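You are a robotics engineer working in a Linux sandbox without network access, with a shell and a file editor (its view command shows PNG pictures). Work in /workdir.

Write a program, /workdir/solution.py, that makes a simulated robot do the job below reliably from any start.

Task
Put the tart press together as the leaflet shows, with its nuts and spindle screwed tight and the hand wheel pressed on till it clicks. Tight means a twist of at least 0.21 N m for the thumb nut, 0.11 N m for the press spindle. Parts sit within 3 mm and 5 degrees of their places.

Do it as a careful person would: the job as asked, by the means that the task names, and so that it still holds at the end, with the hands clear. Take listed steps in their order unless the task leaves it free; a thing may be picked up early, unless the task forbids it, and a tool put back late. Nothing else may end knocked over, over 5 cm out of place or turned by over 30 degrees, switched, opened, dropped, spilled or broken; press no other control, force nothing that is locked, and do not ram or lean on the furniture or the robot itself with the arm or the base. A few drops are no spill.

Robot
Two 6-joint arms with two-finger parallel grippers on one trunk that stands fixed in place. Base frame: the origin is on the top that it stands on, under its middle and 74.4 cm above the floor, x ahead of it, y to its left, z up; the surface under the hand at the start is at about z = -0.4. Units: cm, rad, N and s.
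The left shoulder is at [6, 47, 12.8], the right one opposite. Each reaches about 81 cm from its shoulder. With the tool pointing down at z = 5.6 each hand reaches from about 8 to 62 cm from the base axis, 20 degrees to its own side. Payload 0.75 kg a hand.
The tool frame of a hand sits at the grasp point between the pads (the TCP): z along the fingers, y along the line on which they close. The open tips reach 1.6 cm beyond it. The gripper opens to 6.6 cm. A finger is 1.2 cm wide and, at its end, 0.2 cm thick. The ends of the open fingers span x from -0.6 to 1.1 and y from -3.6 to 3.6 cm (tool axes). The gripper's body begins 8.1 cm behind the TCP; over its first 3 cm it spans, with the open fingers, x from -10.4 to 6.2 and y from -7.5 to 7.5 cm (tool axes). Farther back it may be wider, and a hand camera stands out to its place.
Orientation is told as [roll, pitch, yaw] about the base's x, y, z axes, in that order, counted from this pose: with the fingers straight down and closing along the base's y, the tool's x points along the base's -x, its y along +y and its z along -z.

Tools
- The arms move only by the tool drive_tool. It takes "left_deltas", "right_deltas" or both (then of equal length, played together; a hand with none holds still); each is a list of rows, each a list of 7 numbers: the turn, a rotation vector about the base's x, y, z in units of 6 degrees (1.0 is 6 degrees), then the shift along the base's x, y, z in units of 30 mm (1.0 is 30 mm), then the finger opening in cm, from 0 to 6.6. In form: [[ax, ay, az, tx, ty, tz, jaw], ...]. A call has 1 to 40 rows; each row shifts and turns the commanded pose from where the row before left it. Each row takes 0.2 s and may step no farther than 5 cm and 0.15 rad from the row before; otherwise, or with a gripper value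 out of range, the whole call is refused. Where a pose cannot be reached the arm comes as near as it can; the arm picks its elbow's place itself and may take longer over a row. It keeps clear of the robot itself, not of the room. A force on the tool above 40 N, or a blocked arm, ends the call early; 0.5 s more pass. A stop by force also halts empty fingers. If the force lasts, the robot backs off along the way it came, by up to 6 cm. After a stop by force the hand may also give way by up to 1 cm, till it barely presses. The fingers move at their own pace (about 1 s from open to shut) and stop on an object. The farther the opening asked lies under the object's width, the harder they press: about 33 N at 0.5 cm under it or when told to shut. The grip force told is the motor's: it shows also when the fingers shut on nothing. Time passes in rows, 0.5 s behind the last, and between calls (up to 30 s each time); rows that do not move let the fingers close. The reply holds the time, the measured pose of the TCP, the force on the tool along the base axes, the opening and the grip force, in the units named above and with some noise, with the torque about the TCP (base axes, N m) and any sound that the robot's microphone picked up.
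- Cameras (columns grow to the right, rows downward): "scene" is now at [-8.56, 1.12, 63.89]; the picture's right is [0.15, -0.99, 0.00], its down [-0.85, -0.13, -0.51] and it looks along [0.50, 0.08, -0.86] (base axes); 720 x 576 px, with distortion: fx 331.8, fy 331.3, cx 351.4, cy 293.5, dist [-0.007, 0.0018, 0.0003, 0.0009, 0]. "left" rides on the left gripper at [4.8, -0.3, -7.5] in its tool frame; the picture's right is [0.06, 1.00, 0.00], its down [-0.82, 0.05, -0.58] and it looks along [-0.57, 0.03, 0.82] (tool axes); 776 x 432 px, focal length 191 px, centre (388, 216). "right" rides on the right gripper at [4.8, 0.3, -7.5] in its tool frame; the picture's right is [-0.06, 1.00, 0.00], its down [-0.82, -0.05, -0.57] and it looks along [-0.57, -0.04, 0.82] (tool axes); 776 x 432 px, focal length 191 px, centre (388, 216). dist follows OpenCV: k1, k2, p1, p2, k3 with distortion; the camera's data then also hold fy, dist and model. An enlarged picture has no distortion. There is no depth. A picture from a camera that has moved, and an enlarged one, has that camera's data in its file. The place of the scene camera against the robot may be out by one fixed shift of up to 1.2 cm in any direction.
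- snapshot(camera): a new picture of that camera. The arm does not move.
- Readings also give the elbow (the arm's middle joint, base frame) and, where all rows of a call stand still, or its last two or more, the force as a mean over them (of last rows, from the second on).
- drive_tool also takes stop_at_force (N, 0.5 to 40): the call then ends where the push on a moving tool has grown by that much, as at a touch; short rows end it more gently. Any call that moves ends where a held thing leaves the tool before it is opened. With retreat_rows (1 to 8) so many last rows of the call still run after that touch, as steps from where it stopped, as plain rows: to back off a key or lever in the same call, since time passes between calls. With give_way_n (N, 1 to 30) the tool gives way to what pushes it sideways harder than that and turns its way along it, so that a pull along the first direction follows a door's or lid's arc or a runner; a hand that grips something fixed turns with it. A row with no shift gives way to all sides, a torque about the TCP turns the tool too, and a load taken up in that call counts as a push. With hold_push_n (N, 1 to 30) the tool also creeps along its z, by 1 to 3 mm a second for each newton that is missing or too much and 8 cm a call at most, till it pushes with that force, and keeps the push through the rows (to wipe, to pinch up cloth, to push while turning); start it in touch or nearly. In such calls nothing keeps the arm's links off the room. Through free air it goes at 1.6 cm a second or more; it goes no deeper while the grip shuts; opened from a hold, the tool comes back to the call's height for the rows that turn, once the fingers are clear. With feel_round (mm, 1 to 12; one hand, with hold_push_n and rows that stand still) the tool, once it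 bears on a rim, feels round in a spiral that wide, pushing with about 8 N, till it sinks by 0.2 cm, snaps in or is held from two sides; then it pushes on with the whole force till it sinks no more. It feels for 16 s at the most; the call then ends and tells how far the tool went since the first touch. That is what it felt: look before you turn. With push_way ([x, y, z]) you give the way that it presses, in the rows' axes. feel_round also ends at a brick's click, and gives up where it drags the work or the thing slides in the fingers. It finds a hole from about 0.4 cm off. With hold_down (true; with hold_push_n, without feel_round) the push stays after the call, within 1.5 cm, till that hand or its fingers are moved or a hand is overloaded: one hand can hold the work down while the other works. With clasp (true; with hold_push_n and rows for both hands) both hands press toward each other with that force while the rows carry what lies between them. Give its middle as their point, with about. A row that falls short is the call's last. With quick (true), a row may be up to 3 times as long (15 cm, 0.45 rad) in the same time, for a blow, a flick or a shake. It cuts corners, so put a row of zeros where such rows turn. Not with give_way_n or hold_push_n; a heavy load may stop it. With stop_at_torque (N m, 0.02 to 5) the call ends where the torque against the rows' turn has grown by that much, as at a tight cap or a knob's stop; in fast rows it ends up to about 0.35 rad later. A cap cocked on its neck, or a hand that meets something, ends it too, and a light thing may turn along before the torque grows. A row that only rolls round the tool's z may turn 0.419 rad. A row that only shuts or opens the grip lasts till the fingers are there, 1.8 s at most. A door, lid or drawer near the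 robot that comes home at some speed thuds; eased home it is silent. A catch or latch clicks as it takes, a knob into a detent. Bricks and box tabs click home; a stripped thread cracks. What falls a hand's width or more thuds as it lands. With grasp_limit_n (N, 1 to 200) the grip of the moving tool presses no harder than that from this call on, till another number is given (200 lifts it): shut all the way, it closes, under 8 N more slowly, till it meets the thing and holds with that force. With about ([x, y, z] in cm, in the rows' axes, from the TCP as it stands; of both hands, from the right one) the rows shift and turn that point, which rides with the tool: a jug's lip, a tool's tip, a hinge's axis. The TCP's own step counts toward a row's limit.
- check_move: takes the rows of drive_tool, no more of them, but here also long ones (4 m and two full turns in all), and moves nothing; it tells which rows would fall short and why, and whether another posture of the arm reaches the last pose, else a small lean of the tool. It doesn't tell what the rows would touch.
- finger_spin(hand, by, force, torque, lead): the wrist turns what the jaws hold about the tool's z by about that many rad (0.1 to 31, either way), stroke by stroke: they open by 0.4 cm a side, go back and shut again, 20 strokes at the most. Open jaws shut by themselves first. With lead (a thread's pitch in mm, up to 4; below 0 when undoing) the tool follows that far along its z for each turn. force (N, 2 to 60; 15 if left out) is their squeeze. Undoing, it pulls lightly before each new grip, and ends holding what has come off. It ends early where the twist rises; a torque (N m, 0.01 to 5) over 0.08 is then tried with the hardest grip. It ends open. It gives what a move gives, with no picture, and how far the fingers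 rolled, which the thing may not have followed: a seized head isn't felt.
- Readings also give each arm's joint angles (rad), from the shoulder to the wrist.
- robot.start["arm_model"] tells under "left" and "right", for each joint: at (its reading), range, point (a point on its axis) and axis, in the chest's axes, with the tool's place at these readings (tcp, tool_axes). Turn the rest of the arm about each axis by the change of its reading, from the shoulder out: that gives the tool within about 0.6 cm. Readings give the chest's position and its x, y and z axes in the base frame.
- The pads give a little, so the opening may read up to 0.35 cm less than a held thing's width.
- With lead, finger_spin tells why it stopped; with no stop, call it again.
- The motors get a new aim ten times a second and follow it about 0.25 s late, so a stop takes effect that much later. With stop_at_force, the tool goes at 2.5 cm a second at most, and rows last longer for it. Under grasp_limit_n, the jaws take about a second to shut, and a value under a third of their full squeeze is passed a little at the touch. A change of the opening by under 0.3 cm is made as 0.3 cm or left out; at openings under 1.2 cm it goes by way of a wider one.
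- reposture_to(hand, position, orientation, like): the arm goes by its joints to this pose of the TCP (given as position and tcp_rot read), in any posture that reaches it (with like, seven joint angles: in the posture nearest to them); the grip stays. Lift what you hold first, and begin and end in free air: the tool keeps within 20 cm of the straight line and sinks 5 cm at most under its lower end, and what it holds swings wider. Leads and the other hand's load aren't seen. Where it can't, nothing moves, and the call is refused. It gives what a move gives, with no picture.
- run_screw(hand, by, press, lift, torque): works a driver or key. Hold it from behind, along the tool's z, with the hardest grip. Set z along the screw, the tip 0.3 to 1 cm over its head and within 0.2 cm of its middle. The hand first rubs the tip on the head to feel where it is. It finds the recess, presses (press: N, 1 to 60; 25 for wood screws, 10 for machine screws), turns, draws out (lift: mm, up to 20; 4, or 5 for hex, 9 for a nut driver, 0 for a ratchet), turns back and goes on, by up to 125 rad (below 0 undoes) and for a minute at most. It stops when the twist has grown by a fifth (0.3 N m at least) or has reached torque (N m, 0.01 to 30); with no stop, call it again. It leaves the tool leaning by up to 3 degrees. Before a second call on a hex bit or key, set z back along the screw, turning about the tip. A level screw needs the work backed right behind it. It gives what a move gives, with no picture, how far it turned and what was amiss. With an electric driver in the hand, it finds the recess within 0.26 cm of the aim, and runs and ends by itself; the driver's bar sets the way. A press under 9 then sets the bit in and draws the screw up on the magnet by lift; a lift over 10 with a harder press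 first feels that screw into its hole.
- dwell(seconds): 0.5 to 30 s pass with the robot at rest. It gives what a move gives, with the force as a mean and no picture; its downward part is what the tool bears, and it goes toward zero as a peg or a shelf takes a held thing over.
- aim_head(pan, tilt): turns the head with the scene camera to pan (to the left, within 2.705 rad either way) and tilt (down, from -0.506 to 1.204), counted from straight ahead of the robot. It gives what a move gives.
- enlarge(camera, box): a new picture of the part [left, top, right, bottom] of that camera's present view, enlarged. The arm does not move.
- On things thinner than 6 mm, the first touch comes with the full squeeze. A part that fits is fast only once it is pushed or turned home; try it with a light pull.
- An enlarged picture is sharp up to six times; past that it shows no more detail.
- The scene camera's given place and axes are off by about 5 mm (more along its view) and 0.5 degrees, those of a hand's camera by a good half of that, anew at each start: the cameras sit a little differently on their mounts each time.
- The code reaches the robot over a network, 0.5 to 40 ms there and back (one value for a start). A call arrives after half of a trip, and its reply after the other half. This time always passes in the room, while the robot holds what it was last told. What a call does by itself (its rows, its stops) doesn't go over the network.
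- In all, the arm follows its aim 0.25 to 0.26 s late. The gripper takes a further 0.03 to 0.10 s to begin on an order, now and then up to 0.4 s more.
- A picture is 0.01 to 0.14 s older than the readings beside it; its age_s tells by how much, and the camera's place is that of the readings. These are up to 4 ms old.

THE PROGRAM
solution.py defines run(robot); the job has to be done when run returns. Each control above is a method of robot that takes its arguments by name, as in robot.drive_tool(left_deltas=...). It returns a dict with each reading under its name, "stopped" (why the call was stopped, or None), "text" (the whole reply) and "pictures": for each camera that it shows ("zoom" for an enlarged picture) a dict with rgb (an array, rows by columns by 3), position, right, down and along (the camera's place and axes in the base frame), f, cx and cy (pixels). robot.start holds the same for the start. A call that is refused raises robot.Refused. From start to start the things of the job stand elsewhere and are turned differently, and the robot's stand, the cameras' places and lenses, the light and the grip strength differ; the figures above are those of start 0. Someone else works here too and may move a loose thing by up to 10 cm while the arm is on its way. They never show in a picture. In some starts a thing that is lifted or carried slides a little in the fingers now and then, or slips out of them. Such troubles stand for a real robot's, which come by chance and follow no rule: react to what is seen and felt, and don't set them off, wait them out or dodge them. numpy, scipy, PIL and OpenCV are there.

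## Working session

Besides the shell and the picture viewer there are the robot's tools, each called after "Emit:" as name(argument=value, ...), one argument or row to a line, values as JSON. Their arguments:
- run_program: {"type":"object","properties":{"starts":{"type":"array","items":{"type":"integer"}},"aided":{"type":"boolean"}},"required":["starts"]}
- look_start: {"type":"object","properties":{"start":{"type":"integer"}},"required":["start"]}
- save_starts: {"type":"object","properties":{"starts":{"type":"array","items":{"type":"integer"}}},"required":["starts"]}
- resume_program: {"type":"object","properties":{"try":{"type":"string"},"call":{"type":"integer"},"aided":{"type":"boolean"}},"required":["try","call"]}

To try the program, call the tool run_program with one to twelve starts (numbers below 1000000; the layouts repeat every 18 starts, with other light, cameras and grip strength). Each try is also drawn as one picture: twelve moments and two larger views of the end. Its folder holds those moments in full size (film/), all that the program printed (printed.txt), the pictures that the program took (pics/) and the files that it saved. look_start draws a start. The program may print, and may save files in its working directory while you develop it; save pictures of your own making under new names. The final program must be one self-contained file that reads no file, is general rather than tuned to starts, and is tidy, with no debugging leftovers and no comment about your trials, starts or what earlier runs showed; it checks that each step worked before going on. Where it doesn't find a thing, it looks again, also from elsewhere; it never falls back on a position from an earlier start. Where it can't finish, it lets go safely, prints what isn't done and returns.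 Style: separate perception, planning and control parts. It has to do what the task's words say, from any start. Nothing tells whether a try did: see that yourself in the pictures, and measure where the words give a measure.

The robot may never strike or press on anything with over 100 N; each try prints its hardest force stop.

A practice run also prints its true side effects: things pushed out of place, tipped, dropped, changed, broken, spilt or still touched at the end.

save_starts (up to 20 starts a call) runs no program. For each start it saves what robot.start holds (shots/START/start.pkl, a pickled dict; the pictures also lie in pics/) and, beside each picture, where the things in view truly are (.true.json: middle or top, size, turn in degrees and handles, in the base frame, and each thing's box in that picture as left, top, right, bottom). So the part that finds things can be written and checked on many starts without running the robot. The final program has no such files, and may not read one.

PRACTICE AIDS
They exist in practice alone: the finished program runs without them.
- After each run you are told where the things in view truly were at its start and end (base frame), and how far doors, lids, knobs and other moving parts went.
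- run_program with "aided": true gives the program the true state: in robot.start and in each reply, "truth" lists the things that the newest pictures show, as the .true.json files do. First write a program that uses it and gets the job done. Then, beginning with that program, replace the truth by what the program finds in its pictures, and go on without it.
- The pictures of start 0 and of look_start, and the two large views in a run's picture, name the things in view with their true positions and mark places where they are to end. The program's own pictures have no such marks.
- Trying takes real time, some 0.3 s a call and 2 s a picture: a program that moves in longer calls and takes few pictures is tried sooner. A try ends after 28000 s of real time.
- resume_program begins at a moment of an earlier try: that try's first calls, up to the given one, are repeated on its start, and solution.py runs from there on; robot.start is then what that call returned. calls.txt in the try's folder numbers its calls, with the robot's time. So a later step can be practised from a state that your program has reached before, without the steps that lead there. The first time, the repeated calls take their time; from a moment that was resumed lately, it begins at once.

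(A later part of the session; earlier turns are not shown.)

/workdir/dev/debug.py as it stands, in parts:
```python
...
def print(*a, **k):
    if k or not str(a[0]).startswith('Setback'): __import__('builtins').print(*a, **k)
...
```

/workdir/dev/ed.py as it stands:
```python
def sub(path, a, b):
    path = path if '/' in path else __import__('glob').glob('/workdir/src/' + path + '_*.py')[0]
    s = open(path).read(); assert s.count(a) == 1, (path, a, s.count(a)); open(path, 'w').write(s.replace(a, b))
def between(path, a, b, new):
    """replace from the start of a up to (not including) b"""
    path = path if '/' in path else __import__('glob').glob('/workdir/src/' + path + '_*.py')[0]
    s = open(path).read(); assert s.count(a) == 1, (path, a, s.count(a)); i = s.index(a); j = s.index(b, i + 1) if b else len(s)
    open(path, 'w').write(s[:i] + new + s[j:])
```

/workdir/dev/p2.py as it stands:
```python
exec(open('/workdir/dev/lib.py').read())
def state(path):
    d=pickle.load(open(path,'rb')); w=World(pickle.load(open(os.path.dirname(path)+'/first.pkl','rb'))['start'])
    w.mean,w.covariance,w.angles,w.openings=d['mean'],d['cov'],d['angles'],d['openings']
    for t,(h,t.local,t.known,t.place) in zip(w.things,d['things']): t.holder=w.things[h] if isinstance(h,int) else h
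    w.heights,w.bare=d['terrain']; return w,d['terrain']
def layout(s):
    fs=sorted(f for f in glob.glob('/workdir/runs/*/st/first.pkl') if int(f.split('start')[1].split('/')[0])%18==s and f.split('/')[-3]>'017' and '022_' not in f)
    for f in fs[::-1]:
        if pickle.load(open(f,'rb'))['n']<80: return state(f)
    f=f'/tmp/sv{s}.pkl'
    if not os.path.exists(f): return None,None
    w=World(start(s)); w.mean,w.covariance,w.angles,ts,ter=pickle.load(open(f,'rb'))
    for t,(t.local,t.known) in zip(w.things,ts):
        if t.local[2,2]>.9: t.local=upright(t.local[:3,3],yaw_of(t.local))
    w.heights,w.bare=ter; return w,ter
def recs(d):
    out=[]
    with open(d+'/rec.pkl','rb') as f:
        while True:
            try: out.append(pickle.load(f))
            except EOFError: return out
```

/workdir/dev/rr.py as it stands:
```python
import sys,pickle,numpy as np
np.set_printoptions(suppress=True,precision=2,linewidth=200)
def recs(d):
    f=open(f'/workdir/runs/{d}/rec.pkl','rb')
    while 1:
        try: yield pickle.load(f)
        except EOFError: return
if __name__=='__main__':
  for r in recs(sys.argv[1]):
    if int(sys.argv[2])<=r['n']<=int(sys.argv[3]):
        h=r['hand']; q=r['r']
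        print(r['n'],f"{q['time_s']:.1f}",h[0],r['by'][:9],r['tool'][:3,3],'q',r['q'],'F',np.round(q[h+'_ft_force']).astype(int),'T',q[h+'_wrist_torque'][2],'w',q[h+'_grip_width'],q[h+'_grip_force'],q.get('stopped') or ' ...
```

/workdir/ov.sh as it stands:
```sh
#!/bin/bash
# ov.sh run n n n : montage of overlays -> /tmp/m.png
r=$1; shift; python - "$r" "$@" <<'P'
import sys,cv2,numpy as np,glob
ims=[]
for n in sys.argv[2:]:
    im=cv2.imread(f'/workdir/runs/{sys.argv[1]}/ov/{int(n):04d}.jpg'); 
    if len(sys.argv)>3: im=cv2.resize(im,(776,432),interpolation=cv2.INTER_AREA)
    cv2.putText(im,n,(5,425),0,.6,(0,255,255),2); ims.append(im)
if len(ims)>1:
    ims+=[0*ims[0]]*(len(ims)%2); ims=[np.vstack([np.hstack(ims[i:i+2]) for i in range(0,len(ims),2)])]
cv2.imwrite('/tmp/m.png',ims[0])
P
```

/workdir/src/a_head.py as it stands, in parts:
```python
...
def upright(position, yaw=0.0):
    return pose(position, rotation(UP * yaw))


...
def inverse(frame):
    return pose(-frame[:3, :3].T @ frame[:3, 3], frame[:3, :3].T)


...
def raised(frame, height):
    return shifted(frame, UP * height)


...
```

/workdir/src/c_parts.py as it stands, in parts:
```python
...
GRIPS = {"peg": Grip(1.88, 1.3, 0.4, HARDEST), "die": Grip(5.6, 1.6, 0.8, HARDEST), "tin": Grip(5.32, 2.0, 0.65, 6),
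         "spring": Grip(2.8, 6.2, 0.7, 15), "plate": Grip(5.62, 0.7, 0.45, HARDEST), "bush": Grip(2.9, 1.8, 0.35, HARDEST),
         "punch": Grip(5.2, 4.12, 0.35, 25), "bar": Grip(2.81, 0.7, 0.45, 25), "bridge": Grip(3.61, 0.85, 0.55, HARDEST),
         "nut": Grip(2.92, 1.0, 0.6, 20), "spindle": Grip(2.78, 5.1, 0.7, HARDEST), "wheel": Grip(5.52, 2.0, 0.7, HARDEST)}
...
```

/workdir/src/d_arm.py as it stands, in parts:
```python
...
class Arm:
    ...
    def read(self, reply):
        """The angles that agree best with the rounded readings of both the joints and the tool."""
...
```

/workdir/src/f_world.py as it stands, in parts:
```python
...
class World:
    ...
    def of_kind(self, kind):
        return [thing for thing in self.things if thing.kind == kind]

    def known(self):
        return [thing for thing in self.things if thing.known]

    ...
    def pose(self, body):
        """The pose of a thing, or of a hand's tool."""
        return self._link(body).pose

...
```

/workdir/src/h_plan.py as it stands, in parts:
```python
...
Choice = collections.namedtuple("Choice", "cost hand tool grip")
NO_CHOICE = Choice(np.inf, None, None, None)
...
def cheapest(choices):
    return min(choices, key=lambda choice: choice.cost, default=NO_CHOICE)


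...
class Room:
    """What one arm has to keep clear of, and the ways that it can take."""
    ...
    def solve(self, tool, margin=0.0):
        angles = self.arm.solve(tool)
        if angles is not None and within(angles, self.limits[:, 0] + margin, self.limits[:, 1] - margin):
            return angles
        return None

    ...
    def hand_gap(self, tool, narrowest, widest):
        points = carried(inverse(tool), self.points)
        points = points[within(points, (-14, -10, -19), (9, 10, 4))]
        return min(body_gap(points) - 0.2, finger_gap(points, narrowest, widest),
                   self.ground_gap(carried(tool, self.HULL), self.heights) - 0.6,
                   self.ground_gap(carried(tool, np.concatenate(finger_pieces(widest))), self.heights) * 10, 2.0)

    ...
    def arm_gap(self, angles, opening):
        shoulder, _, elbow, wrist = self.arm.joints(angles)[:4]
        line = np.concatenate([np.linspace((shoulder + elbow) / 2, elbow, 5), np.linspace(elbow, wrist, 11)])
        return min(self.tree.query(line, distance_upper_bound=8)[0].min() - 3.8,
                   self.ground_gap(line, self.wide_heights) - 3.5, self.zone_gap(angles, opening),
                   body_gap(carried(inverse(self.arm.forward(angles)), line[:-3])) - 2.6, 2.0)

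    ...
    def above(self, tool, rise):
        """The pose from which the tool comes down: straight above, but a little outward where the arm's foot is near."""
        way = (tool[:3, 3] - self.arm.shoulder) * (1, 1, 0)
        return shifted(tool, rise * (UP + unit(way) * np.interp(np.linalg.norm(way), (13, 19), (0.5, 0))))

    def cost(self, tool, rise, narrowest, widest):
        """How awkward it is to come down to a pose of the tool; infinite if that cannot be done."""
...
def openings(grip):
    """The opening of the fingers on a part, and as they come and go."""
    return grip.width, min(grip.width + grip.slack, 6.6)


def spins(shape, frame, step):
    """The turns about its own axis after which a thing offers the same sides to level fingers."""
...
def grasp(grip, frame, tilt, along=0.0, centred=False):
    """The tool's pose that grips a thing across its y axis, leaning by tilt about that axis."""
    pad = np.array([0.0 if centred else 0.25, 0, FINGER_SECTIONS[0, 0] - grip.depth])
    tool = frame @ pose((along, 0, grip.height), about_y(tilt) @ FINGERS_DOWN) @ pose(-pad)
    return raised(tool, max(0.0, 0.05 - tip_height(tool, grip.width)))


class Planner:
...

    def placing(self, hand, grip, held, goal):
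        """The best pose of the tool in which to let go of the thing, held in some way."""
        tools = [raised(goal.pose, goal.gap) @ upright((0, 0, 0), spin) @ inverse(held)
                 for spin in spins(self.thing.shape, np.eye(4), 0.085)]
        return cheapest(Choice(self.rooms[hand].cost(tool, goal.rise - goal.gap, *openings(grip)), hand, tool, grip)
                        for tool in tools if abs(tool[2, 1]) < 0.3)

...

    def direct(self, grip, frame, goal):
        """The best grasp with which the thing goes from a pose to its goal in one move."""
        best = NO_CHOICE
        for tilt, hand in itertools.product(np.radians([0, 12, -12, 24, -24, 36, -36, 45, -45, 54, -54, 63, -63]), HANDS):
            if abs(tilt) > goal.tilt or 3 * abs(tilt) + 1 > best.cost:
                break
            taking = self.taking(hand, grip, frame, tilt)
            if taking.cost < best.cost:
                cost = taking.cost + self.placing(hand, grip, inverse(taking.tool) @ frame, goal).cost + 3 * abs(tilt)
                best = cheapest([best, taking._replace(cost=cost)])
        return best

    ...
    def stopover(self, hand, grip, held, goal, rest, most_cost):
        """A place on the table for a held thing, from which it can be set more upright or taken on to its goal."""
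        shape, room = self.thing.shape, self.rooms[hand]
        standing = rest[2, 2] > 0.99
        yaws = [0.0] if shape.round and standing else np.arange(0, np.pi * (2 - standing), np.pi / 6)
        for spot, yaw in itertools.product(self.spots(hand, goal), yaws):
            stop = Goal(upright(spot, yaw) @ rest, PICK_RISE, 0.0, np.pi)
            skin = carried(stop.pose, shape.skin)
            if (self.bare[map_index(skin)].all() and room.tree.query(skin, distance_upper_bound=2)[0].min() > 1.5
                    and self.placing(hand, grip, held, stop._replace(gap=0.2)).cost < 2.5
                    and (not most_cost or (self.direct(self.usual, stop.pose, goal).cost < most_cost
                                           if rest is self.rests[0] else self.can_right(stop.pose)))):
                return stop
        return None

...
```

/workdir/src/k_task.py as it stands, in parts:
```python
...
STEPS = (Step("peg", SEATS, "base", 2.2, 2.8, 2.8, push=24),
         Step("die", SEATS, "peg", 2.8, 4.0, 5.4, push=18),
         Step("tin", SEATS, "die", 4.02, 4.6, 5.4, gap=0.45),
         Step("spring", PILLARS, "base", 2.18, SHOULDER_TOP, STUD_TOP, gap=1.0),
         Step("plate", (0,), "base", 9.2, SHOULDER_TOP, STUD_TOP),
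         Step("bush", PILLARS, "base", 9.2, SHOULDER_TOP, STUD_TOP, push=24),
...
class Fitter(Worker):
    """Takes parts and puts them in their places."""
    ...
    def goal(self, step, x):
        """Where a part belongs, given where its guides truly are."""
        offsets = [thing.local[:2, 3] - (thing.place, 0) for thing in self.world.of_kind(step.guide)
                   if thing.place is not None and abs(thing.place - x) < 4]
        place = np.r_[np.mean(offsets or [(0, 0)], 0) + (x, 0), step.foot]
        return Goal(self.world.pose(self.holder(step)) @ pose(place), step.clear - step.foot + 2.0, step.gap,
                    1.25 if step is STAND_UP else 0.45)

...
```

View /tmp/m.png

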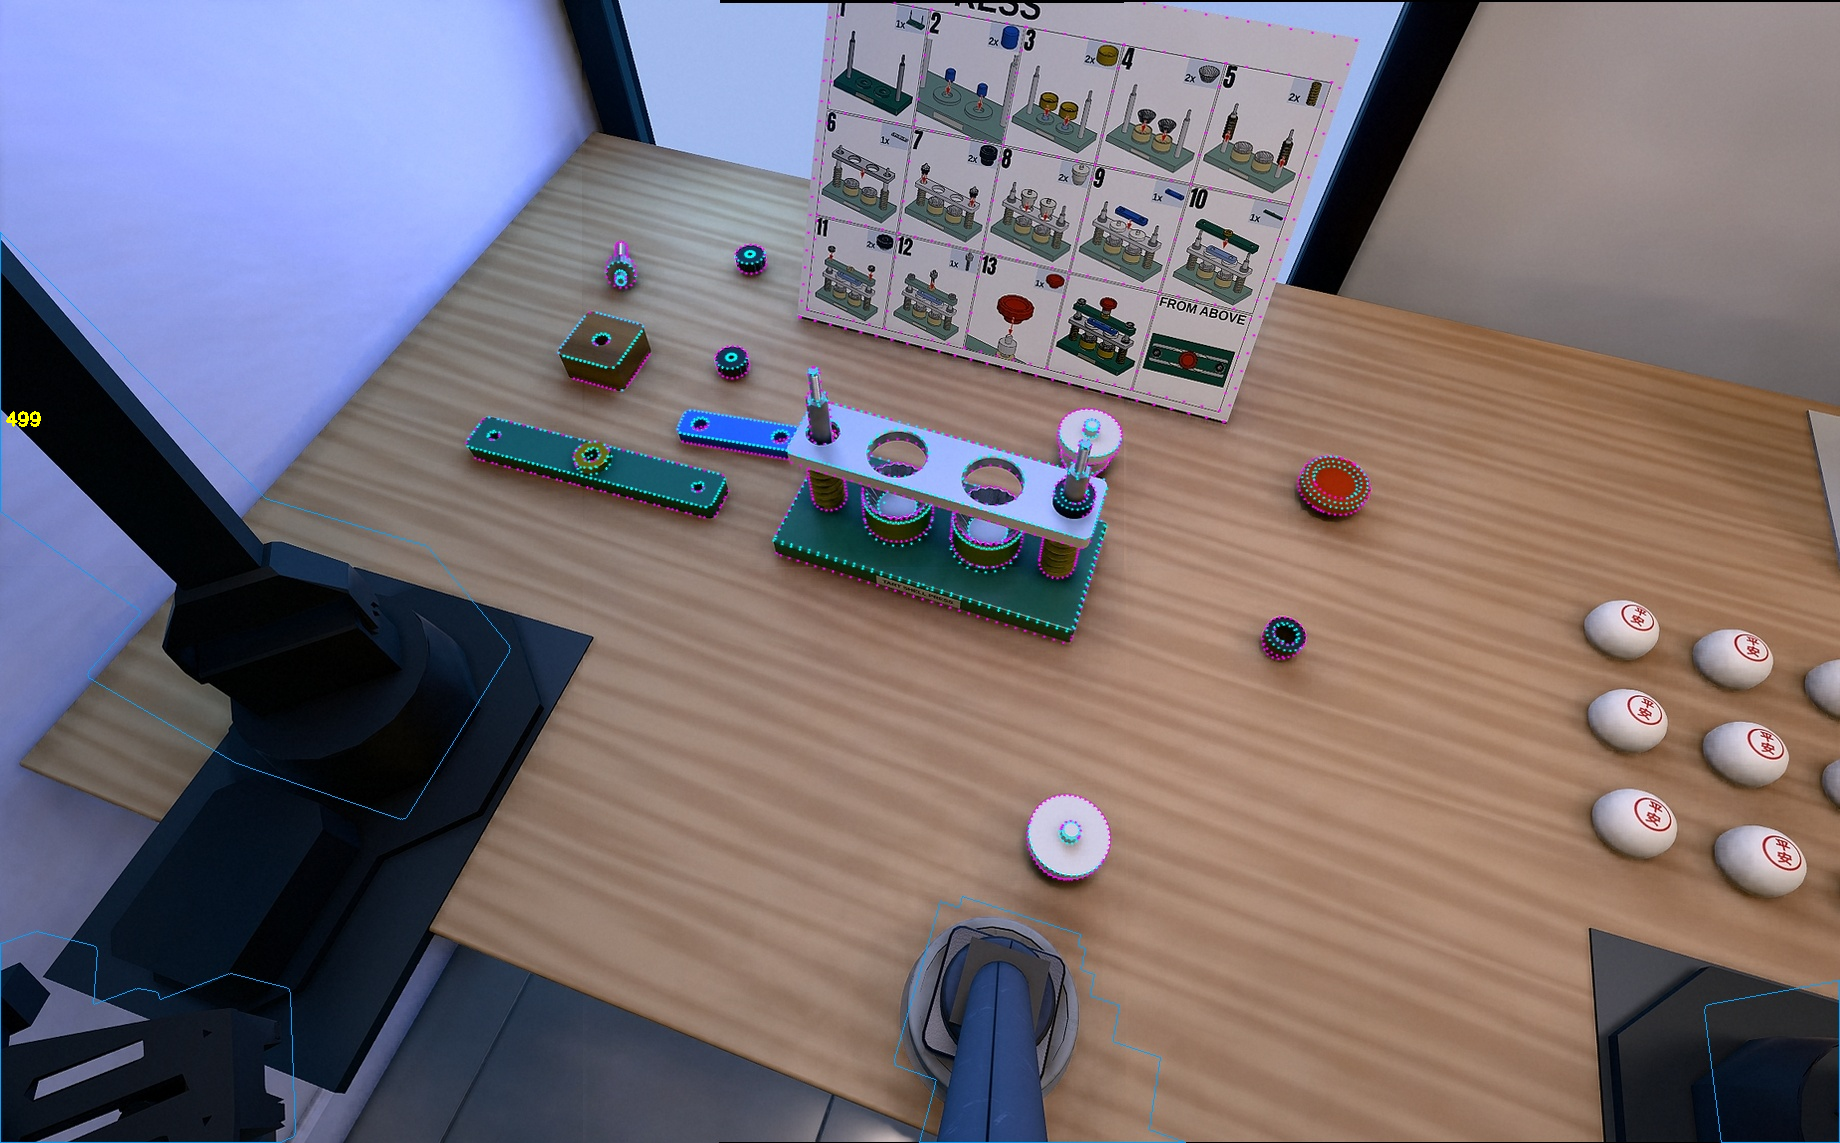

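```bash
cd /workdir && cat > /tmp/t.py <<'EOF'
exec(open('/workdir/dev/p2.py').read())
w,_=state('runs/037_start50/st/491.pkl')
f=Fitter.__new__(Fitter); f.world=w
for t in w.known():
    if t.holder: print(t.kind,t.local[:3,3],t.local[:3,2]*57)
g=f.goal(STEPS[5],9.7); th=[t for t in w.of_kind('bush') if t.place is None][0]
r=Room(w,'left',[th])
for sp in np.arange(0,6.3,.7):
    tool=grasp(GRIPS['bush'],g.pose@upright((0,0,0),sp),0)
    q=r.solve(tool,.04)
    print(sp,q,r.solve(r.above(tool,g.rise),.02),r.hand_gap(tool,*openings(GRIPS['bush'])),q is not None and r.arm_gap(q,4))
EOF
python /tmp/t.py
```

```text
peg [-3.71 -0.03  2.21] [-1.3  -0.08 56.99]
peg [ 3.66 -0.02  2.19] [ 0.17  0.13 57.  ]
die [3.66 0.05 2.78] [-0.29 -0.06 57.  ]
die [-3.81 -0.03  2.8 ] [ 0.28 -0.56 57.  ]
tin [-3.82 -0.05  4.04] [ 0.32  0.89 56.99]
tin [3.7  0.12 3.98] [ 0.46  0.11 57.  ]
spring [-9.7  -0.05  2.1 ] [ 1.19  0.65 56.98]
spring [ 9.75 -0.    2.13] [ 0.7   0.64 56.99]
plate [-0.17  0.05  9.3 ] [-0.46  0.48 57.  ]
bush [-9.8  -0.    9.24] [ 0.62  0.48 56.99]
0.0 [-0.7   0.07  1.85 -0.05  1.21 -2.28] [-0.7   0.01  1.6  -0.05  1.51 -2.28] 0.051375384340507146 2.0
0.7 None None 0.047907078743810866 False
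1.4 [-0.71  0.07  1.85 -0.05  1.2   2.6 ] [-0.71  0.01  1.6  -0.05  1.51  2.59] 0.05202592996332722 2.0
2.0999999999999996 [-0.71  0.07  1.85 -0.05  1.2   1.89] [-0.71  0.01  1.6  -0.05  1.51  1.89] 0.06581162897770465 2.0
2.8 [-0.71  0.08  1.84 -0.05  1.2   1.19] [-0.71  0.02  1.6  -0.05  1.51  1.19] 0.056860034261858594 2.0
3.5 [-0.71  0.08  1.84 -0.05  1.21  0.49] [-0.71  0.02  1.59 -0.05  1.51  0.49] 0.05118007583993123 2.0
4.199999999999999 [-0.71  0.08  1.84 -0.05  1.21 -0.21] [-0.71  0.02  1.59 -0.05  1.51 -0.2 ] 0.047430696958534746 2.0
4.8999999999999995 [-0.7   0.08  1.84 -0.05  1.21 -0.9 ] [-0.7   0.02  1.59 -0.05  1.52 -0.9 ] 0.061216395972912174 2.0
5.6 [-0.7   0.08  1.84 -0.05  1.21 -1.6 ] [-0.7   0.02  1.6  -0.05  1.52 -1.6 ] 0.06763402560398557 2.0
```

```bash
cd /workdir && cat > /tmp/e.py <<'EOF'
exec(open('/workdir/dev/ed.py').read())
between('h','    def placing(self','    def direct(self','''    def placing(self, hand, grip, held, goal, spares=(0.0, 0.3)):
        """The best pose of the tool from which the thing, held in some way, comes straight down on a goal.
        The hand must have room down to the first spare height over that or, at a cost, to a later one."""
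        for i, gap in enumerate(np.add(goal.gap, spares)):
            tools = [raised(goal.pose, gap) @ upright((0, 0, 0), spin) @ inverse(held)
                     for spin in spins(self.thing.shape, np.eye(4), 0.085)]
            choice = cheapest(Choice(self.rooms[hand].cost(tool, goal.rise - gap, *openings(grip)) + i, hand,
                                     raised(tool, goal.rise - gap), grip) for tool in tools if abs(tool[2, 1]) < 0.3)
            if choice.cost < np.inf:
                return choice
        return NO_CHOICE

    def hovering(self, goal):
        """The same for the thing as it is held now."""
        return self.placing(self.thing.holder, self.thing.grip, self.thing.local, goal, (0.25, 0.55))

''')
sub('h','self.placing(hand, grip, held, stop._replace(gap=0.2)).cost','self.placing(hand, grip, held, stop, [0.2]).cost')
EOF
python /tmp/e.py; awk '/STEP nut/{p=1} p' runs/037_start43/log.txt | cut -c1-190 | head -34; cd dev; python rr.py 037_start43 903 925 | cut -c1-150
```

```text
878|1179 STEP nut -9.7
878|1179 take nut left cost 1.7 [104.9 236.3 20.5 2.6 -11.7 102.5] [-1.4 -0.2 2.6 -0.0 0.6 -0.0]
880|1183   look tool [0.1 -0.0 0.0 -0.0 0.0 0.0] base 0.00 [-0.0 0.0 0.0] nut 0.93 [0.3 -0.6 0.0 0.0 0.0 0.0]
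886|1190   desc 6 to 0.00 got -0.02 [0.2 -0.3 0.1 0.2 -0.1] [0.0 -0.8 7.3]
888|1192   took 2.84 19.2
890|1194   look tool [-0.0 0.0 -0.0 0.0 -0.0 -0.0] base 0.00 [0.0 0.0 0.0] nut 0.90 [0.1 -0.5 0.1 -2.2 0.1 -0.0]
892|1199   look tool [0.4 0.4 0.1 0.1 -0.1 0.0] base 0.91 [-0.3 -0.0 -0.1] nut 0.90 [-0.2 1.2 -1.9 -0.7 -0.3 -0.0]
895|1202   desc 3 to 1.95 got 1.74 [-0.5 0.5 -0.3 -0.1 -0.0] [5.8 -8.9 6.1]
896|1202   look tool [0.0 0.0 -0.2 0.1 0.0 0.0] base 0.89 [-0.0 -0.0 0.0] nut 0.90 [-0.1 -0.1 -0.2 0.3 -0.2 0.0]
898|1204   desc 2 to 1.05 got 0.87 [0.2 -0.5 -0.9 -0.3 0.1] [9.9 -16.2 11.9]
900|1206   desc 2 to 0.15 got 0.87 [0.2 -0.3 -0.4 -0.0 0.2] [7.6 -14.6 13.8]
904|1210   look tool [-0.2 -0.1 -0.4 0.0 0.0 0.0] base 0.79 [-0.6 -0.2 -0.0] nut 0.92 [0.2 -0.1 0.5 -0.6 0.4 -0.0]
904|1210 put nut on base [-96.9 -0.3 164.5 0.7 0.2 -43.8]
906|1212   look tool [-0.1 0.1 -0.4 0.0 0.1 -0.0] base 0.84 [-0.0 -0.2 -0.0] nut 0.92 [-0.0 -0.1 0.2 -0.1 0.2 0.0]
911|1218   desc 5 to 0.00 got -0.14 [0.2 0.7 -0.0 -0.1 0.0] [16.1 -22.7 7.5]
915|1221   look tool [0.8 -0.3 -0.1 -0.1 -0.0 0.1] base 0.88 [0.2 -0.1 -0.0] nut 0.91 [-0.2 -0.0 -0.9 0.1 0.2 0.0]
921|1231   steady 2
923|1234   look tool [0.6 0.1 -0.3 -0.0 -0.0 -0.0] base 0.88 [0.0 -0.0 -0.0] nut 0.44 [-0.1 -0.2 0.6 -0.2 0.5 -0.0]
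924|1234   look tool [0.1 -0.0 0.0 -0.0 0.0 -0.1] base 0.87 [-0.0 -0.0 -0.0] nut 0.57 [1.2 -0.9 0.4 0.1 2.7 0.0]
924|1234 FORGET nut [352.1 21.1 163.8 0.5 0.8 17.4]
924|1234 SETBACK the nut has left its thread
925|1237 STEP recovered
932|1245 detect scene missing [] new nut[68.4 63.2]
932|1245 detect scene missing [] new
932|1245 take nut left cost 1.8 [519.5 433.7 19.5 -11.8 1.9 170.6] [-0.1 0.6 1.3 -0.0 1.4 0.1]
934|1255   look tool [-0.2 -0.0 -0.2 0.0 -0.0 -0.0] base 0.00 [0.0 0.0 0.0] nut 0.94 [0.4 -0.1 0.0 0.0 0.0 0.0]
939|1260   desc 5 to 0.00 got 0.05 [-0.2 -0.1 0.0 -0.2 0.3] [3.6 -1.1 4.7]
941|1262   took 2.84 19.2
943|1264   look tool [-0.2 0.1 -0.1 0.0 -0.0 -0.0] base 0.00 [0.0 0.0 0.0] nut 0.94 [1.7 -0.3 0.6 -0.6 -1.3 0.1]
946|1274   look tool [0.4 -0.2 0.3 -0.0 -0.1 0.1] base 0.89 [-0.0 -0.0 -0.0] nut 0.93 [-0.5 0.0 -0.2 0.0 -0.6 -0.1]
952|1280   desc 6 to 1.95 got 2.86 [-0.7 -0.7 1.5 1.4 -0.0] [10.5 -13.8 13.5]
953|1280   look tool [0.0 0.2 0.0 -0.0 0.0 0.0] base 0.88 [-0.0 -0.0 0.0] nut 0.92 [0.4 -0.1 0.1 0.1 -2.0 0.1]
954|1282   desc 1 to 1.05 got 2.86 [-0.2 -1.1 1.4 -0.4 -0.1] [10.8 -12.7 15.5]
955|1282   desc 1 to 0.15 got 2.85 [-0.4 -0.9 1.6 -0.2 -0.0] [9.8 -11.7 16.6]
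903 1210.1 l send [35.3   2.09 22.25] q [-0.97  0.58  0.74 -0.04  1.68  0.07] F [-14  19 -10] T 0.0 w 4.23 0.0  
905 1212.3 l send [35.27  2.24 20.31] q [-0.97  0.68  0.63 -0.04  1.8   0.02] F [-15  21 -11] T 0.0 w 4.23 0.0  
907 1214.1 l send [35.26  2.17 19.78] q [-0.97  0.67  0.67 -0.04  1.77  0.02] F [ 16 -24   9] T -0.04 w 4.23 0.1  
908 1215.0 l nudge [35.2   2.25 19.43] q [-0.97  0.65  0.7  -0.04  1.75  0.02] F [ 16 -23   8] T 0.01 w 4.23 0.1  
909 1215.9 l nudge [35.17  2.14 19.27] q [-0.97  0.65  0.71 -0.04  1.74  0.02] F [ 15 -22   8] T -0.03 w 4.23 0.0  
910 1216.8 l nudge [35.18  2.07 19.04] q [-0.97  0.65  0.71 -0.04  1.73  0.02] F [ 16 -22   7] T -0.03 w 4.23 0.1  
911 1217.8 l nudge [35.17  2.09 18.6 ] q [-0.97  0.65  0.73 -0.04  1.72  0.02] F [ 16 -23   8] T 0.0 w 4.23 0.1  
912 1218.8 l send [35.17  2.09 18.6 ] q [-0.97  0.65  0.73 -0.04  1.72  0.02] F [ 15 -22   8] T 0.0 w 4.23 0.1  
913 1219.5 l send [35.16  2.06 18.59] q [-0.97  0.65  0.73 -0.04  1.72  0.02] F [-1  2 -2] T 0.01 w 4.23 0.1  
914 1221.4 l send [35.22  2.05 18.5 ] q [-0.97  0.65  0.74 -0.04  1.71 -2.59] F [ 10 -15   6] T 0.01 w 4.23 0.0  
916 1222.5 l send [35.27  1.94 18.47] q [-0.97  0.65  0.74 -0.04  1.71 -2.59] F [ 5 -9  3] T 0.07 w 4.23 0.1  
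917 1224.4 l send [35.23  1.93 18.56] q [-0.97  0.65  0.74 -0.04  1.71 -2.59] F [ 3 -3  1] T 0.01 w 2.87 9.2  
918 1227.9 l send [35.2   1.87 18.62] q [-0.97  0.65  0.74 -0.04  1.7   2.59] F [ 10 -17  11] T 0.04 w 2.87 8.7  
919 1229.1 l send [35.21  1.91 18.52] q [-0.97  0.65  0.74 -0.04  1.7   2.59] F [  8 -14   7] T -0.04 w 4.26 0.0  
920 1230.1 l send [35.22  2.06 18.52] q [-0.97  0.63  0.77 -0.04  1.68  2.6 ] F [ 16 -23   7] T -0.02 w 4.26 0.0  
921 1230.8 l send [35.25  2.09 18.51] q [-0.97  0.63  0.77 -0.04  1.68  2.6 ] F [ 1 -4  1] T 0.01 w 4.26 0.0  
922 1234.3 l send [35.22  2.1  18.4 ] q [-0.97  0.63  0.77 -0.04  1.68 -2.59] F [-5  7 -5] T -0.04 w 4.26 0.1  
925 1236.8 l send [35.23  2.06 20.33] q [-0.97  0.65  0.67 -0.04  1.76 -2.6 ] F [-14  20 -10] T -0.04 w 4.26 0.1  
```

```bash
cd /workdir && ./ov.sh 037_start43 915 923; awk '/STEP nut/{p=1} p' runs/037_start53/log.txt | cut -c1-190 | head -36
```

```text
791|1010 STEP nut -9.7
791|1010 take nut left cost 1.7 [267.0 358.1 20.5 -7.1 -9.7 53.8] [-0.3 -0.1 2.5 -0.3 0.8 2.1]
793|1014   look tool [0.1 0.0 -0.1 0.0 0.0 -0.0] base 0.87 [-0.0 -0.0 -0.0] nut 0.92 [-0.6 -0.4 0.0 0.0 0.0 0.0]
798|1020   desc 5 to 0.00 got 0.04 [-0.1 -0.1 -0.1 0.0 0.1] [0.8 0.5 5.9]
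800|1022   took 2.88 19.4
802|1024   look tool [-0.1 -0.2 0.1 0.1 -0.0 -0.0] base 0.87 [0.0 -0.1 -0.0] nut 0.91 [-0.4 -0.6 0.3 -1.5 1.6 -0.0]
804|1030   look tool [0.2 0.2 -0.1 0.0 0.0 0.0] base 0.92 [-0.1 -0.1 0.0] nut 0.91 [-0.0 -0.1 -0.0 -0.6 0.4 -0.0]
806|1032   desc 2 to 1.95 got 2.00 [1.2 -1.6 -0.5 -0.2 0.0] [0.8 -3.1 5.9]
807|1032   look tool [-0.2 0.1 -0.0 0.0 0.0 -0.0] base 0.93 [0.1 -0.1 -0.0] nut 0.91 [-0.0 -0.1 -0.1 -0.3 0.3 -0.0]
811|1036   desc 4 to 1.05 got 0.89 [-0.5 0.7 0.2 -0.2 -0.0] [3.8 -8.2 8.4]
813|1038   desc 2 to 0.15 got 0.67 [-0.4 0.8 0.5 0.0 -0.0] [7.0 -12.2 17.1]
817|1042   look tool [-0.1 0.3 -0.1 0.0 0.0 0.0] base 0.92 [-0.1 -0.2 -0.1] nut 0.92 [-0.1 -0.1 0.5 -0.5 1.1 -0.0]
817|1042 put nut on base [-97.2 -0.1 164.5 1.2 0.1 -19.2]
819|1045   look tool [-0.1 0.4 -0.1 0.0 0.1 0.1] base 0.91 [-0.0 -0.3 -0.0] nut 0.93 [-0.2 -0.0 0.0 -0.0 0.0 0.0]
825|1051   desc 6 to 0.00 got -0.30 [-0.6 -0.2 0.1 0.1 -0.2] [9.4 -17.1 3.8]
831|1056   steady 5
833|1058   look tool [0.6 -0.5 0.1 0.1 0.1 0.2] base 0.89 [0.0 0.1 0.0] nut 0.92 [-0.1 0.1 -0.4 0.5 -0.4 0.0]
839|1068   steady 3
841|1071   look tool [0.5 -0.4 0.3 0.1 0.1 0.3] base 0.89 [-0.0 0.1 0.0] nut 0.92 [-0.0 0.0 -0.8 0.2 -0.3 0.0]
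844|1074   steady 3
850|1085   look tool [0.6 -0.1 0.3 0.1 -0.1 0.1] base 0.88 [0.0 0.1 0.0] nut 0.92 [-0.0 -0.0 -1.4 0.2 -0.2 0.0]
853|1088   steady 3
861|1100   steady 5
863|1103   look tool [0.6 -0.2 0.1 0.0 -0.1 -0.0] base 0.87 [0.1 -0.0 -0.0] nut 0.91 [-0.0 -0.0 -1.4 0.1 -0.1 0.0]
869|1114   look tool [0.6 -0.0 0.2 0.0 -0.1 -0.1] base 0.87 [0.1 0.0 -0.0] nut 0.91 [-0.0 -0.0 -0.9 0.0 -0.1 0.0]
874|1124   look tool [0.8 -0.1 0.1 0.1 0.0 0.0] base 0.87 [0.0 0.1 0.0] nut 0.92 [-0.0 -0.0 -1.0 0.1 -0.0 0.0]
882|1134   steady 8
891|1146   look tool [0.5 -0.1 -0.0 0.0 -0.1 -0.1] base 0.83 [0.0 0.0 0.0] nut 0.92 [-0.0 -0.0 -1.4 0.1 -0.0 0.0]
899|1156   steady 8
906|1163   look tool [0.1 0.5 -0.3 0.1 0.2 -0.2] base 0.85 [-0.0 0.0 -0.0] nut 0.92 [0.2 0.1 0.2 -0.1 0.0 0.0]
911|1169   steady 5
954|1201 tighten False 52 0.05 [-97.4 0.1 157.6 -0.2 -0.5 -19.2] lean 5 [-1.0 0.8 0.6 0.0 1.8 0.7]
958|1205   look tool [0.4 -0.1 0.1 0.1 -0.0 0.3] base 0.86 [0.0 0.0 0.0] nut 0.92 [-0.1 -0.0 -0.9 0.0 -0.0 0.0]
961|1209   steady 3
967|1218 ! drive_tool {} stopped in row 4 (left hand): the held thing left the tool; the commanded pose is now the measured one {} 
967|1218 SETBACK the left arm was stopped in row 4 (left hand): the held thing left the tool; the commanded pose is now the measured one
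```

View /tmp/m.png

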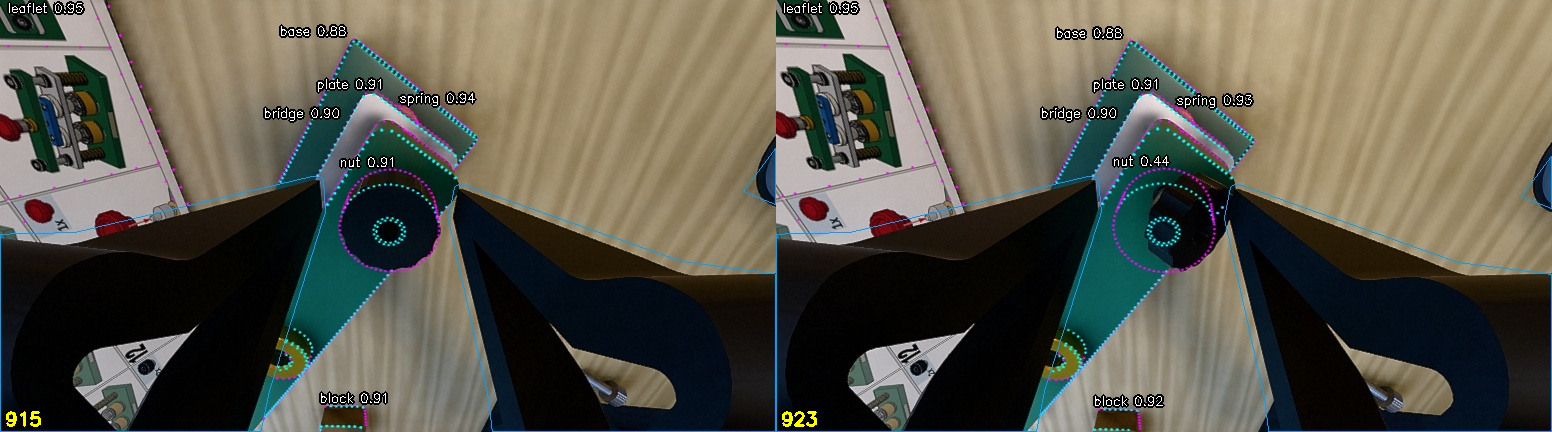

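```bash
cd /workdir && awk '/STEP nut/{p=1} p' runs/037_start43/log.txt | grep -E "to 0.15|put|SETB|take|RUMM|detect" | cut -c1-130 | head -40; ./ov.sh 037_start43 924 946 953 1000 1050 1100 2>&1 | tail -1; ls runs/037_start43/ov | tail -80 | tr '\n' ' '; cd dev; python rr.py 037_start53 874 970 | cut -c1-112 | awk 'NR<45 || NR%3==0'
```

```text
878|1179 take nut left cost 1.7 [104.9 236.3 20.5 2.6 -11.7 102.5] [-1.4 -0.2 2.6 -0.0 0.6 -0.0]
900|1206   desc 2 to 0.15 got 0.87 [0.2 -0.3 -0.4 -0.0 0.2] [7.6 -14.6 13.8]
904|1210 put nut on base [-96.9 -0.3 164.5 0.7 0.2 -43.8]
924|1234 SETBACK the nut has left its thread
932|1245 detect scene missing [] new nut[68.4 63.2]
932|1245 detect scene missing [] new
932|1245 take nut left cost 1.8 [519.5 433.7 19.5 -11.8 1.9 170.6] [-0.1 0.6 1.3 -0.0 1.4 0.1]
955|1282   desc 1 to 0.15 got 2.85 [-0.4 -0.9 1.6 -0.2 -0.0] [9.8 -11.7 16.6]
966|1293   desc 1 to 0.15 got 2.62 [-6.3 -1.5 1.0 1.8 -0.5] [12.1 -10.5 18.7]
978|1303   desc 6 to 0.15 got 1.54 [-1.9 1.1 2.3 2.9 0.3] [7.7 -11.7 22.0]
979|1304 SETBACK the nut doesn't go home
995|1327 put nut None [80.3 129.5 0.0 0.0 0.0 -77.6]
995|1327 take nut left cost 1.8 [80.6 124.9 19.5 -0.6 12.0 93.0] [-1.5 0.3 1.9 -0.0 1.1 0.0]
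1021|1358   desc 1 to 0.15 got 1.54 [0.1 0.2 2.0 2.2 0.2] [8.9 -11.4 14.4]
1032|1369   desc 1 to 0.15 got 1.46 [-1.5 0.9 1.1 0.7 -0.3] [10.4 -12.4 18.9]
1045|1380   desc 7 to 0.15 got 1.39 [-0.2 1.8 2.2 1.9 0.1] [7.5 -7.3 21.8]
1046|1382 SETBACK the nut doesn't go home
1062|1406 put nut None [80.2 129.2 0.0 0.0 -0.0 -77.1]
1062|1406 take nut left cost 2.0 [80.3 128.9 20.5 0.7 -12.0 93.6] [-1.5 0.1 2.3 -0.0 0.6 0.0]
1089|1436   desc 1 to 0.15 got 1.52 [0.5 0.2 1.9 1.1 0.4] [10.2 -14.1 15.7]
1107|1453   desc 3 to 0.15 got 1.52 [0.5 -0.4 2.6 1.9 0.2] [9.7 -11.8 18.0]
1129|1474   desc 7 to 0.15 got 1.48 [0.9 0.2 3.8 2.3 0.2] [7.7 -11.5 23.2]
1130|1475 SETBACK the nut doesn't go home
1146|1495 put nut None [79.7 129.6 0.0 0.0 0.0 -73.2]
1146|1495 take nut left cost 2.0 [79.7 129.3 20.5 1.5 -11.9 97.4] [-1.5 0.1 2.3 -0.0 0.6 -0.1]
1167|1518   desc 1 to 0.15 got 1.51 [-0.2 0.7 -0.2 -0.2 0.1] [10.3 -15.1 14.5]
1178|1529   desc 1 to 0.15 got 1.55 [-1.1 0.2 0.7 0.5 -0.1] [9.9 -14.1 19.7]
1190|1540   desc 6 to 0.15 got 1.50 [-1.2 0.2 2.2 2.0 0.3] [8.4 -12.1 22.5]
1191|1541 SETBACK the nut doesn't go home
1207|1562 put nut None [79.7 129.5 0.0 0.0 0.0 -72.9]
1207|1562 take nut right cost 2.3 [79.8 127.7 20.4 -1.1 24.0 -87.3] [1.5 0.7 1.3 0.1 0.7 -0.1]
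1235|1600   desc 1 to 0.15 got 1.53 [-0.2 -0.4 -3.3 0.8 -0.2] [7.6 14.7 15.4]
1255|1619   desc 4 to 0.15 got 1.52 [0.2 -0.4 -3.2 1.6 -0.2] [7.0 15.7 18.3]
1270|1633   desc 4 to 0.15 got 1.45 [-0.5 -1.9 -1.6 1.1 -0.0] [5.3 9.0 22.4]
1271|1634 SETBACK the nut doesn't go home
1290|1659 put nut None [150.6 1.8 0.0 0.0 -0.0 -28.9]
1290|1659 take nut left cost 2.4 [149.0 2.7 20.4 20.8 -11.4 151.1] [-1.5 0.4 1.7 0.5 0.8 -1.3]
1312|1693   desc 1 to 0.15 got 1.58 [-0.2 0.7 0.5 -0.0 0.1] [4.6 -9.8 12.9]
1331|1710   desc 4 to 0.15 got 1.48 [0.5 0.8 4.1 2.2 0.6] [5.5 -13.0 17.6]
1358|1736   desc 9 to 0.15 got 1.27 [-0.6 0.8 4.2 2.7 0.3] [5.8 -4.7 22.8]

0793.jpg 0795.jpg 0801.jpg 0813.jpg 0815.jpg 0825.jpg 0827.jpg 0831.jpg 0844.jpg 0846.jpg 0855.jpg 0857.jpg 0860.jpg 0877.jpg 0880.jpg 0890.jpg 0892.jpg 0896.jpg 0904.jpg 0906.jpg 0915.jpg 0923.jpg 0924.jpg 0932.jpg 0934.jpg 0943.jpg 0946.jpg 0953.jpg 0962.jpg 0970.jpg 0983.jpg 0995.jpg 0997.jpg 1006.jpg 1008.jpg 1012.jpg 1026.jpg 1036.jpg 1050.jpg 1062.jpg 1064.jpg 1073.jpg 1075.jpg 1081.jpg 1094.jpg 1112.jpg 1134.jpg 1146.jpg 1148.jpg 1158.jpg 1160.jpg 1165.jpg 1172.jpg 1182.jpg 1195.jpg 1207.jpg 1210.jpg 1219.jpg 1221.jpg 1225.jpg 1240.jpg 1261.jpg 1275.jpg 1290.jpg 1293.jpg 1302.jpg 1304.jpg 1310.jpg 1320.jpg 1338.jpg 1363.jpg 1375.jpg 1377.jpg 1386.jpg 1388.jpg 1392.jpg 1406.jpg 1426.jpg 1450.jpg 1462.jpg 875 1125.7 l send [33.15  1.5  17.49] q [-1.04  0.71  0.7   0.01  1.76 -2.6 ] F [ 10 -18   7] T -0.01 w 4.18 0.1
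876 1127.2 l send [33.2   1.43 18.21] q [-1.04  0.72  0.65  0.01  1.8  -2.61] F [-12  20  -8] T 0.01 w 4.18 0.1 
877 1127.9 l send [33.16  1.5  17.6 ] q [-1.04  0.73  0.67  0.01  1.79 -2.61] F [ 13 -21   6] T -0.05 w 4.18 0.0
878 1129.4 l send [33.24  1.37 18.23] q [-1.04  0.74  0.61  0.01  1.82 -2.62] F [-13  20  -8] T -0.02 w 4.18 0.1
879 1130.2 l send [33.2   1.45 17.65] q [-1.04  0.75  0.63  0.01  1.81 -2.63] F [ 13 -21   6] T -0.01 w 4.18 0.0
880 1131.7 l send [33.19  1.4  18.12] q [-1.04  0.76  0.58  0.01  1.85 -2.63] F [-12  21  -8] T -0.04 w 4.18 0.1
881 1132.5 l send [33.16  1.46 17.62] q [-1.04  0.76  0.6   0.01  1.84 -2.64] F [ 11 -20   6] T 0.01 w 4.18 0.0 
882 1134.2 l send [33.26  1.4  18.07] q [-1.04  0.78  0.56  0.02  1.87 -2.64] F [-12  21  -8] T -0.05 w 4.18 0.1
883 1135.0 l send [33.25  1.42 18.17] q [-1.04  0.78  0.55  0.02  1.87 -2.65] F [-8 12 -7] T -0.05 w 4.18 0.2  
884 1136.7 l send [33.17  1.39 18.17] q [-1.04  0.78  0.55  0.02  1.87 -2.65] F [ 3 -4  1] T -0.12 w 2.88 6.1  
885 1138.0 l send [33.41  1.31 18.11] q [-1.04  0.77  0.56  0.02  1.85 -1.32] F [ 14 -26  10] T 0.08 w 2.92 7.4 
886 1139.3 l send [33.18  1.21 18.04] q [-1.04  0.77  0.57  0.01  1.84 -0.02] F [  6 -11   1] T 0.02 w 2.88 5.8 
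887 1140.6 l send [33.32  1.47 18.16] q [-1.04  0.77  0.57  0.01  1.85  1.28] F [-1  0 -3] T 0.04 w 2.92 7.2  
888 1141.9 l send [33.25  1.2  18.45] q [-1.04  0.78  0.55  0.01  1.86  2.58] F [  6 -13   4] T 0.05 w 2.88 5.7 
889 1143.1 l send [33.24  1.37 18.15] q [-1.04  0.78  0.56  0.02  1.86  2.59] F [  8 -14   5] T 0.02 w 4.18 0.1 
890 1146.4 l send [33.22  1.51 17.56] q [-1.04  0.78  0.57  0.02  1.86 -2.59] F [ 12 -22   6] T 0.01 w 4.18 0.0 
892 1147.6 l send [33.21  1.5  17.47] q [-1.04  0.78  0.58  0.02  1.86 -2.6 ] F [ 10 -18   5] T 0.03 w 4.18 0.1 
893 1149.7 l send [33.25  1.36 18.12] q [-1.04  0.81  0.49  0.02  1.91 -2.6 ] F [-3  5  0] T -0.01 w 4.18 0.1  
894 1150.4 l send [33.27  1.35 18.28] q [-1.04  0.82  0.48  0.02  1.92 -2.61] F [ 2 -3  0] T -0.02 w 4.18 0.2  
895 1151.7 l send [33.29  1.3  18.36] q [-1.04  0.82  0.48  0.02  1.92 -2.61] F [ 12 -21   7] T -0.01 w 4.18 0.1
896 1152.5 l send [33.27  1.33 18.28] q [-1.04  0.82  0.48  0.02  1.92 -2.62] F [ 0  0 -1] T -0.06 w 4.18 0.0  
897 1153.8 l send [33.3   1.32 18.49] q [-1.04  0.81  0.47  0.02  1.92 -2.62] F [  9 -15   4] T -0.01 w 4.18 0.0
898 1154.5 l send [33.32  1.34 18.35] q [-1.04  0.81  0.48  0.02  1.92 -2.62] F [ 0  0 -2] T -0.01 w 4.18 0.1  
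899 1156.0 l send [33.33  1.36 18.09] q [-1.04  0.8   0.51  0.02  1.9  -2.63] F [ 3 -3 -3] T 0.02 w 4.18 0.1  
900 1156.8 l send [33.28  1.47 18.41] q [-1.04  0.8   0.5   0.02  1.91 -2.63] F [-7 12 -7] T -0.08 w 4.18 0.0  
901 1158.5 l send [33.18  1.42 17.84] q [-1.05  0.8   0.53  0.02  1.89 -2.63] F [ 12 -23   9] T -0.04 w 2.92 6.2
902 1159.8 l send [33.47  1.3  18.42] q [-1.04  0.8   0.51  0.03  1.89 -1.32] F [-4  5 -8] T 0.11 w 2.92 6.9  
903 1160.9 l send [33.38  1.44 18.07] q [-1.04  0.8   0.52  0.03  1.89 -1.3 ] F [ 10 -16   6] T -0.05 w 4.21 0.0
904 1161.6 l send [33.38  1.45 18.04] q [-1.04  0.8   0.52  0.03  1.89 -1.3 ] F [ 10 -17   6] T -0.02 w 4.21 0.0
905 1162.8 l send [33.39  1.44 17.8 ] q [-1.04  0.8   0.52  0.03  1.89 -0.51] F [ 10 -19   5] T 0.08 w 4.21 0.0 
907 1164.1 l send [33.45  1.46 18.41] q [-1.04  0.8   0.5   0.03  1.9  -0.51] F [ 4 -8  3] T -0.07 w 4.21 0.0  
908 1165.7 l send [33.42  1.35 18.06] q [-1.04  0.79  0.53  0.03  1.88 -0.52] F [ 14 -23   6] T -0.03 w 4.21 0.0
909 1166.4 l send [33.44  1.37 18.56] q [-1.04  0.79  0.52  0.03  1.88 -0.52] F [-10  15  -8] T -0.05 w 4.21 0.1
910 1168.1 l send [33.29  1.38 18.07] q [-1.05  0.76  0.58  0.03  1.84 -0.53] F [ 12 -18   4] T -0.04 w 4.21 0.0
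911 1168.9 l send [33.3   1.38 18.  ] q [-1.05  0.76  0.59  0.03  1.84 -0.54] F [-1  1 -2] T -0.05 w 4.21 0.1  
912 1170.4 l send [33.19  1.28 17.74] q [-1.05  0.77  0.59  0.02  1.84 -0.53] F [-14  22 -13] T 0.01 w 2.92 33.9
913 1171.1 l send [33.19  1.27 17.74] q [-1.05  0.77  0.59  0.02  1.84 -0.52] F [-8 12 -9] T 0.07 w 2.92 33.6  
914 1171.8 l send [33.19  1.26 17.75] q [-1.05  0.77  0.59  0.02  1.84 -0.5 ] F [-8 11 -8] T 0.07 w 2.92 33.0  
915 1172.5 l send [33.19  1.28 17.74] q [-1.05  0.77  0.59  0.02  1.84 -0.48] F [-13  18 -12] T 0.1 w 2.88 33.0 
916 1173.2 l send [33.19  1.26 17.74] q [-1.05  0.77  0.59  0.02  1.84 -0.46] F [-8 10 -7] T 0.08 w 2.88 33.3  
917 1174.0 l send [33.19  1.27 17.74] q [-1.05  0.77  0.59  0.02  1.84 -0.44] F [-8 12 -7] T 0.1 w 2.88 33.3  
918 1174.7 l send [33.19  1.26 17.74] q [-1.05  0.77  0.59  0.02  1.84 -0.42] F [-7 10 -6] T 0.12 w 2.88 32.8  
919 1175.4 l send [33.19  1.26 17.74] q [-1.05  0.77  0.59  0.02  1.84 -0.4 ] F [-8 12 -6] T 0.09 w 2.88 32.6  
920 1176.1 l send [33.19  1.26 17.74] q [-1.05  0.77  0.59  0.02  1.84 -0.38] F [-7 13 -7] T 0.08 w 2.88 33.0  
921 1176.8 l send [33.19  1.26 17.74] q [-1.05  0.77  0.59  0.02  1.84 -0.35] F [-8 10 -6] T 0.11 w 2.88 33.2  
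924 1179.1 l send [33.19  1.26 17.74] q [-1.05  0.77  0.58  0.02  1.84 -0.29] F [-14  23 -14] T 0.08 w 2.88 33.0
927 1181.4 l send [33.19  1.25 17.74] q [-1.05  0.77  0.58  0.02  1.84 -0.23] F [ 12 -23  10] T 0.14 w 2.88 33.1
930 1183.7 l send [33.19  1.23 17.74] q [-1.05  0.77  0.58  0.02  1.84 -0.17] F [ 11 -22  10] T 0.08 w 2.88 32.8
933 1185.8 l send [33.19  1.23 17.75] q [-1.05  0.77  0.58  0.02  1.84 -0.07] F [ 11 -23  10] T 0.1 w 2.88 32.4 
936 1188.0 l send [33.18  1.24 17.74] q [-1.05  0.77  0.58  0.02  1.84 -0.01] F [-14  22 -20] T 0.08 w 2.88 32.9
939 1190.2 l send [33.18  1.25 17.74] q [-1.05  0.76  0.59  0.02  1.83  0.06] F [ -5   4 -10] T 0.04 w 2.88 32.7
942 1192.3 l send [33.17  1.24 17.76] q [-1.05  0.77  0.59  0.02  1.83  0.24] F [  6 -13   1] T 0.05 w 2.88 33.5
945 1194.5 l send [33.17  1.23 17.75] q [-1.05  0.77  0.59  0.02  1.83  0.42] F [ 12 -23   9] T 0.08 w 2.88 33.0
948 1196.6 l send [33.16  1.24 17.74] q [-1.05  0.76  0.59  0.02  1.83  0.52] F [-10  14  -6] T 0.07 w 2.88 33.0
951 1198.8 l send [33.16  1.24 17.74] q [-1.05  0.77  0.59  0.02  1.84  0.59] F [-14  20 -12] T 0.1 w 2.88 32.8 
954 1200.9 l send [33.14  1.24 17.74] q [-1.05  0.77  0.58  0.02  1.84  0.68] F [-14  22 -12] T 0.05 w 2.92 33.0
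957 1205.2 l send [33.37  1.43 18.71] q [-1.04  0.77  0.55  0.02  1.86 -2.59] F [-8 14 -7] T -0.05 w 4.21 0.1  
961 1208.8 l send [33.22  1.4  17.86] q [-1.05  0.75  0.62  0.02  1.81 -2.62] F [ 2 -5  0] T -0.06 w 4.21 0.0  
964 1212.5 l send [33.35  1.35 17.9 ] q [-1.04  0.74  0.64  0.03  1.8  -1.32] F [ 14 -23  10] T 0.09 w 2.92 6.9 
967 1218.0 l send [34.34  1.58 18.63] q [-1.03  0.75  0.6   0.04  1.81  2.58] F [-3  6 -2] T -0.03 w 0.72 0.2 st
970 1227.8 l send [33.07  1.4  19.36] q [-1.04  0.67  0.71  0.02  1.74 -0.02] F [ 14 -23   8] T -0.05 w 4.21 0.1
```

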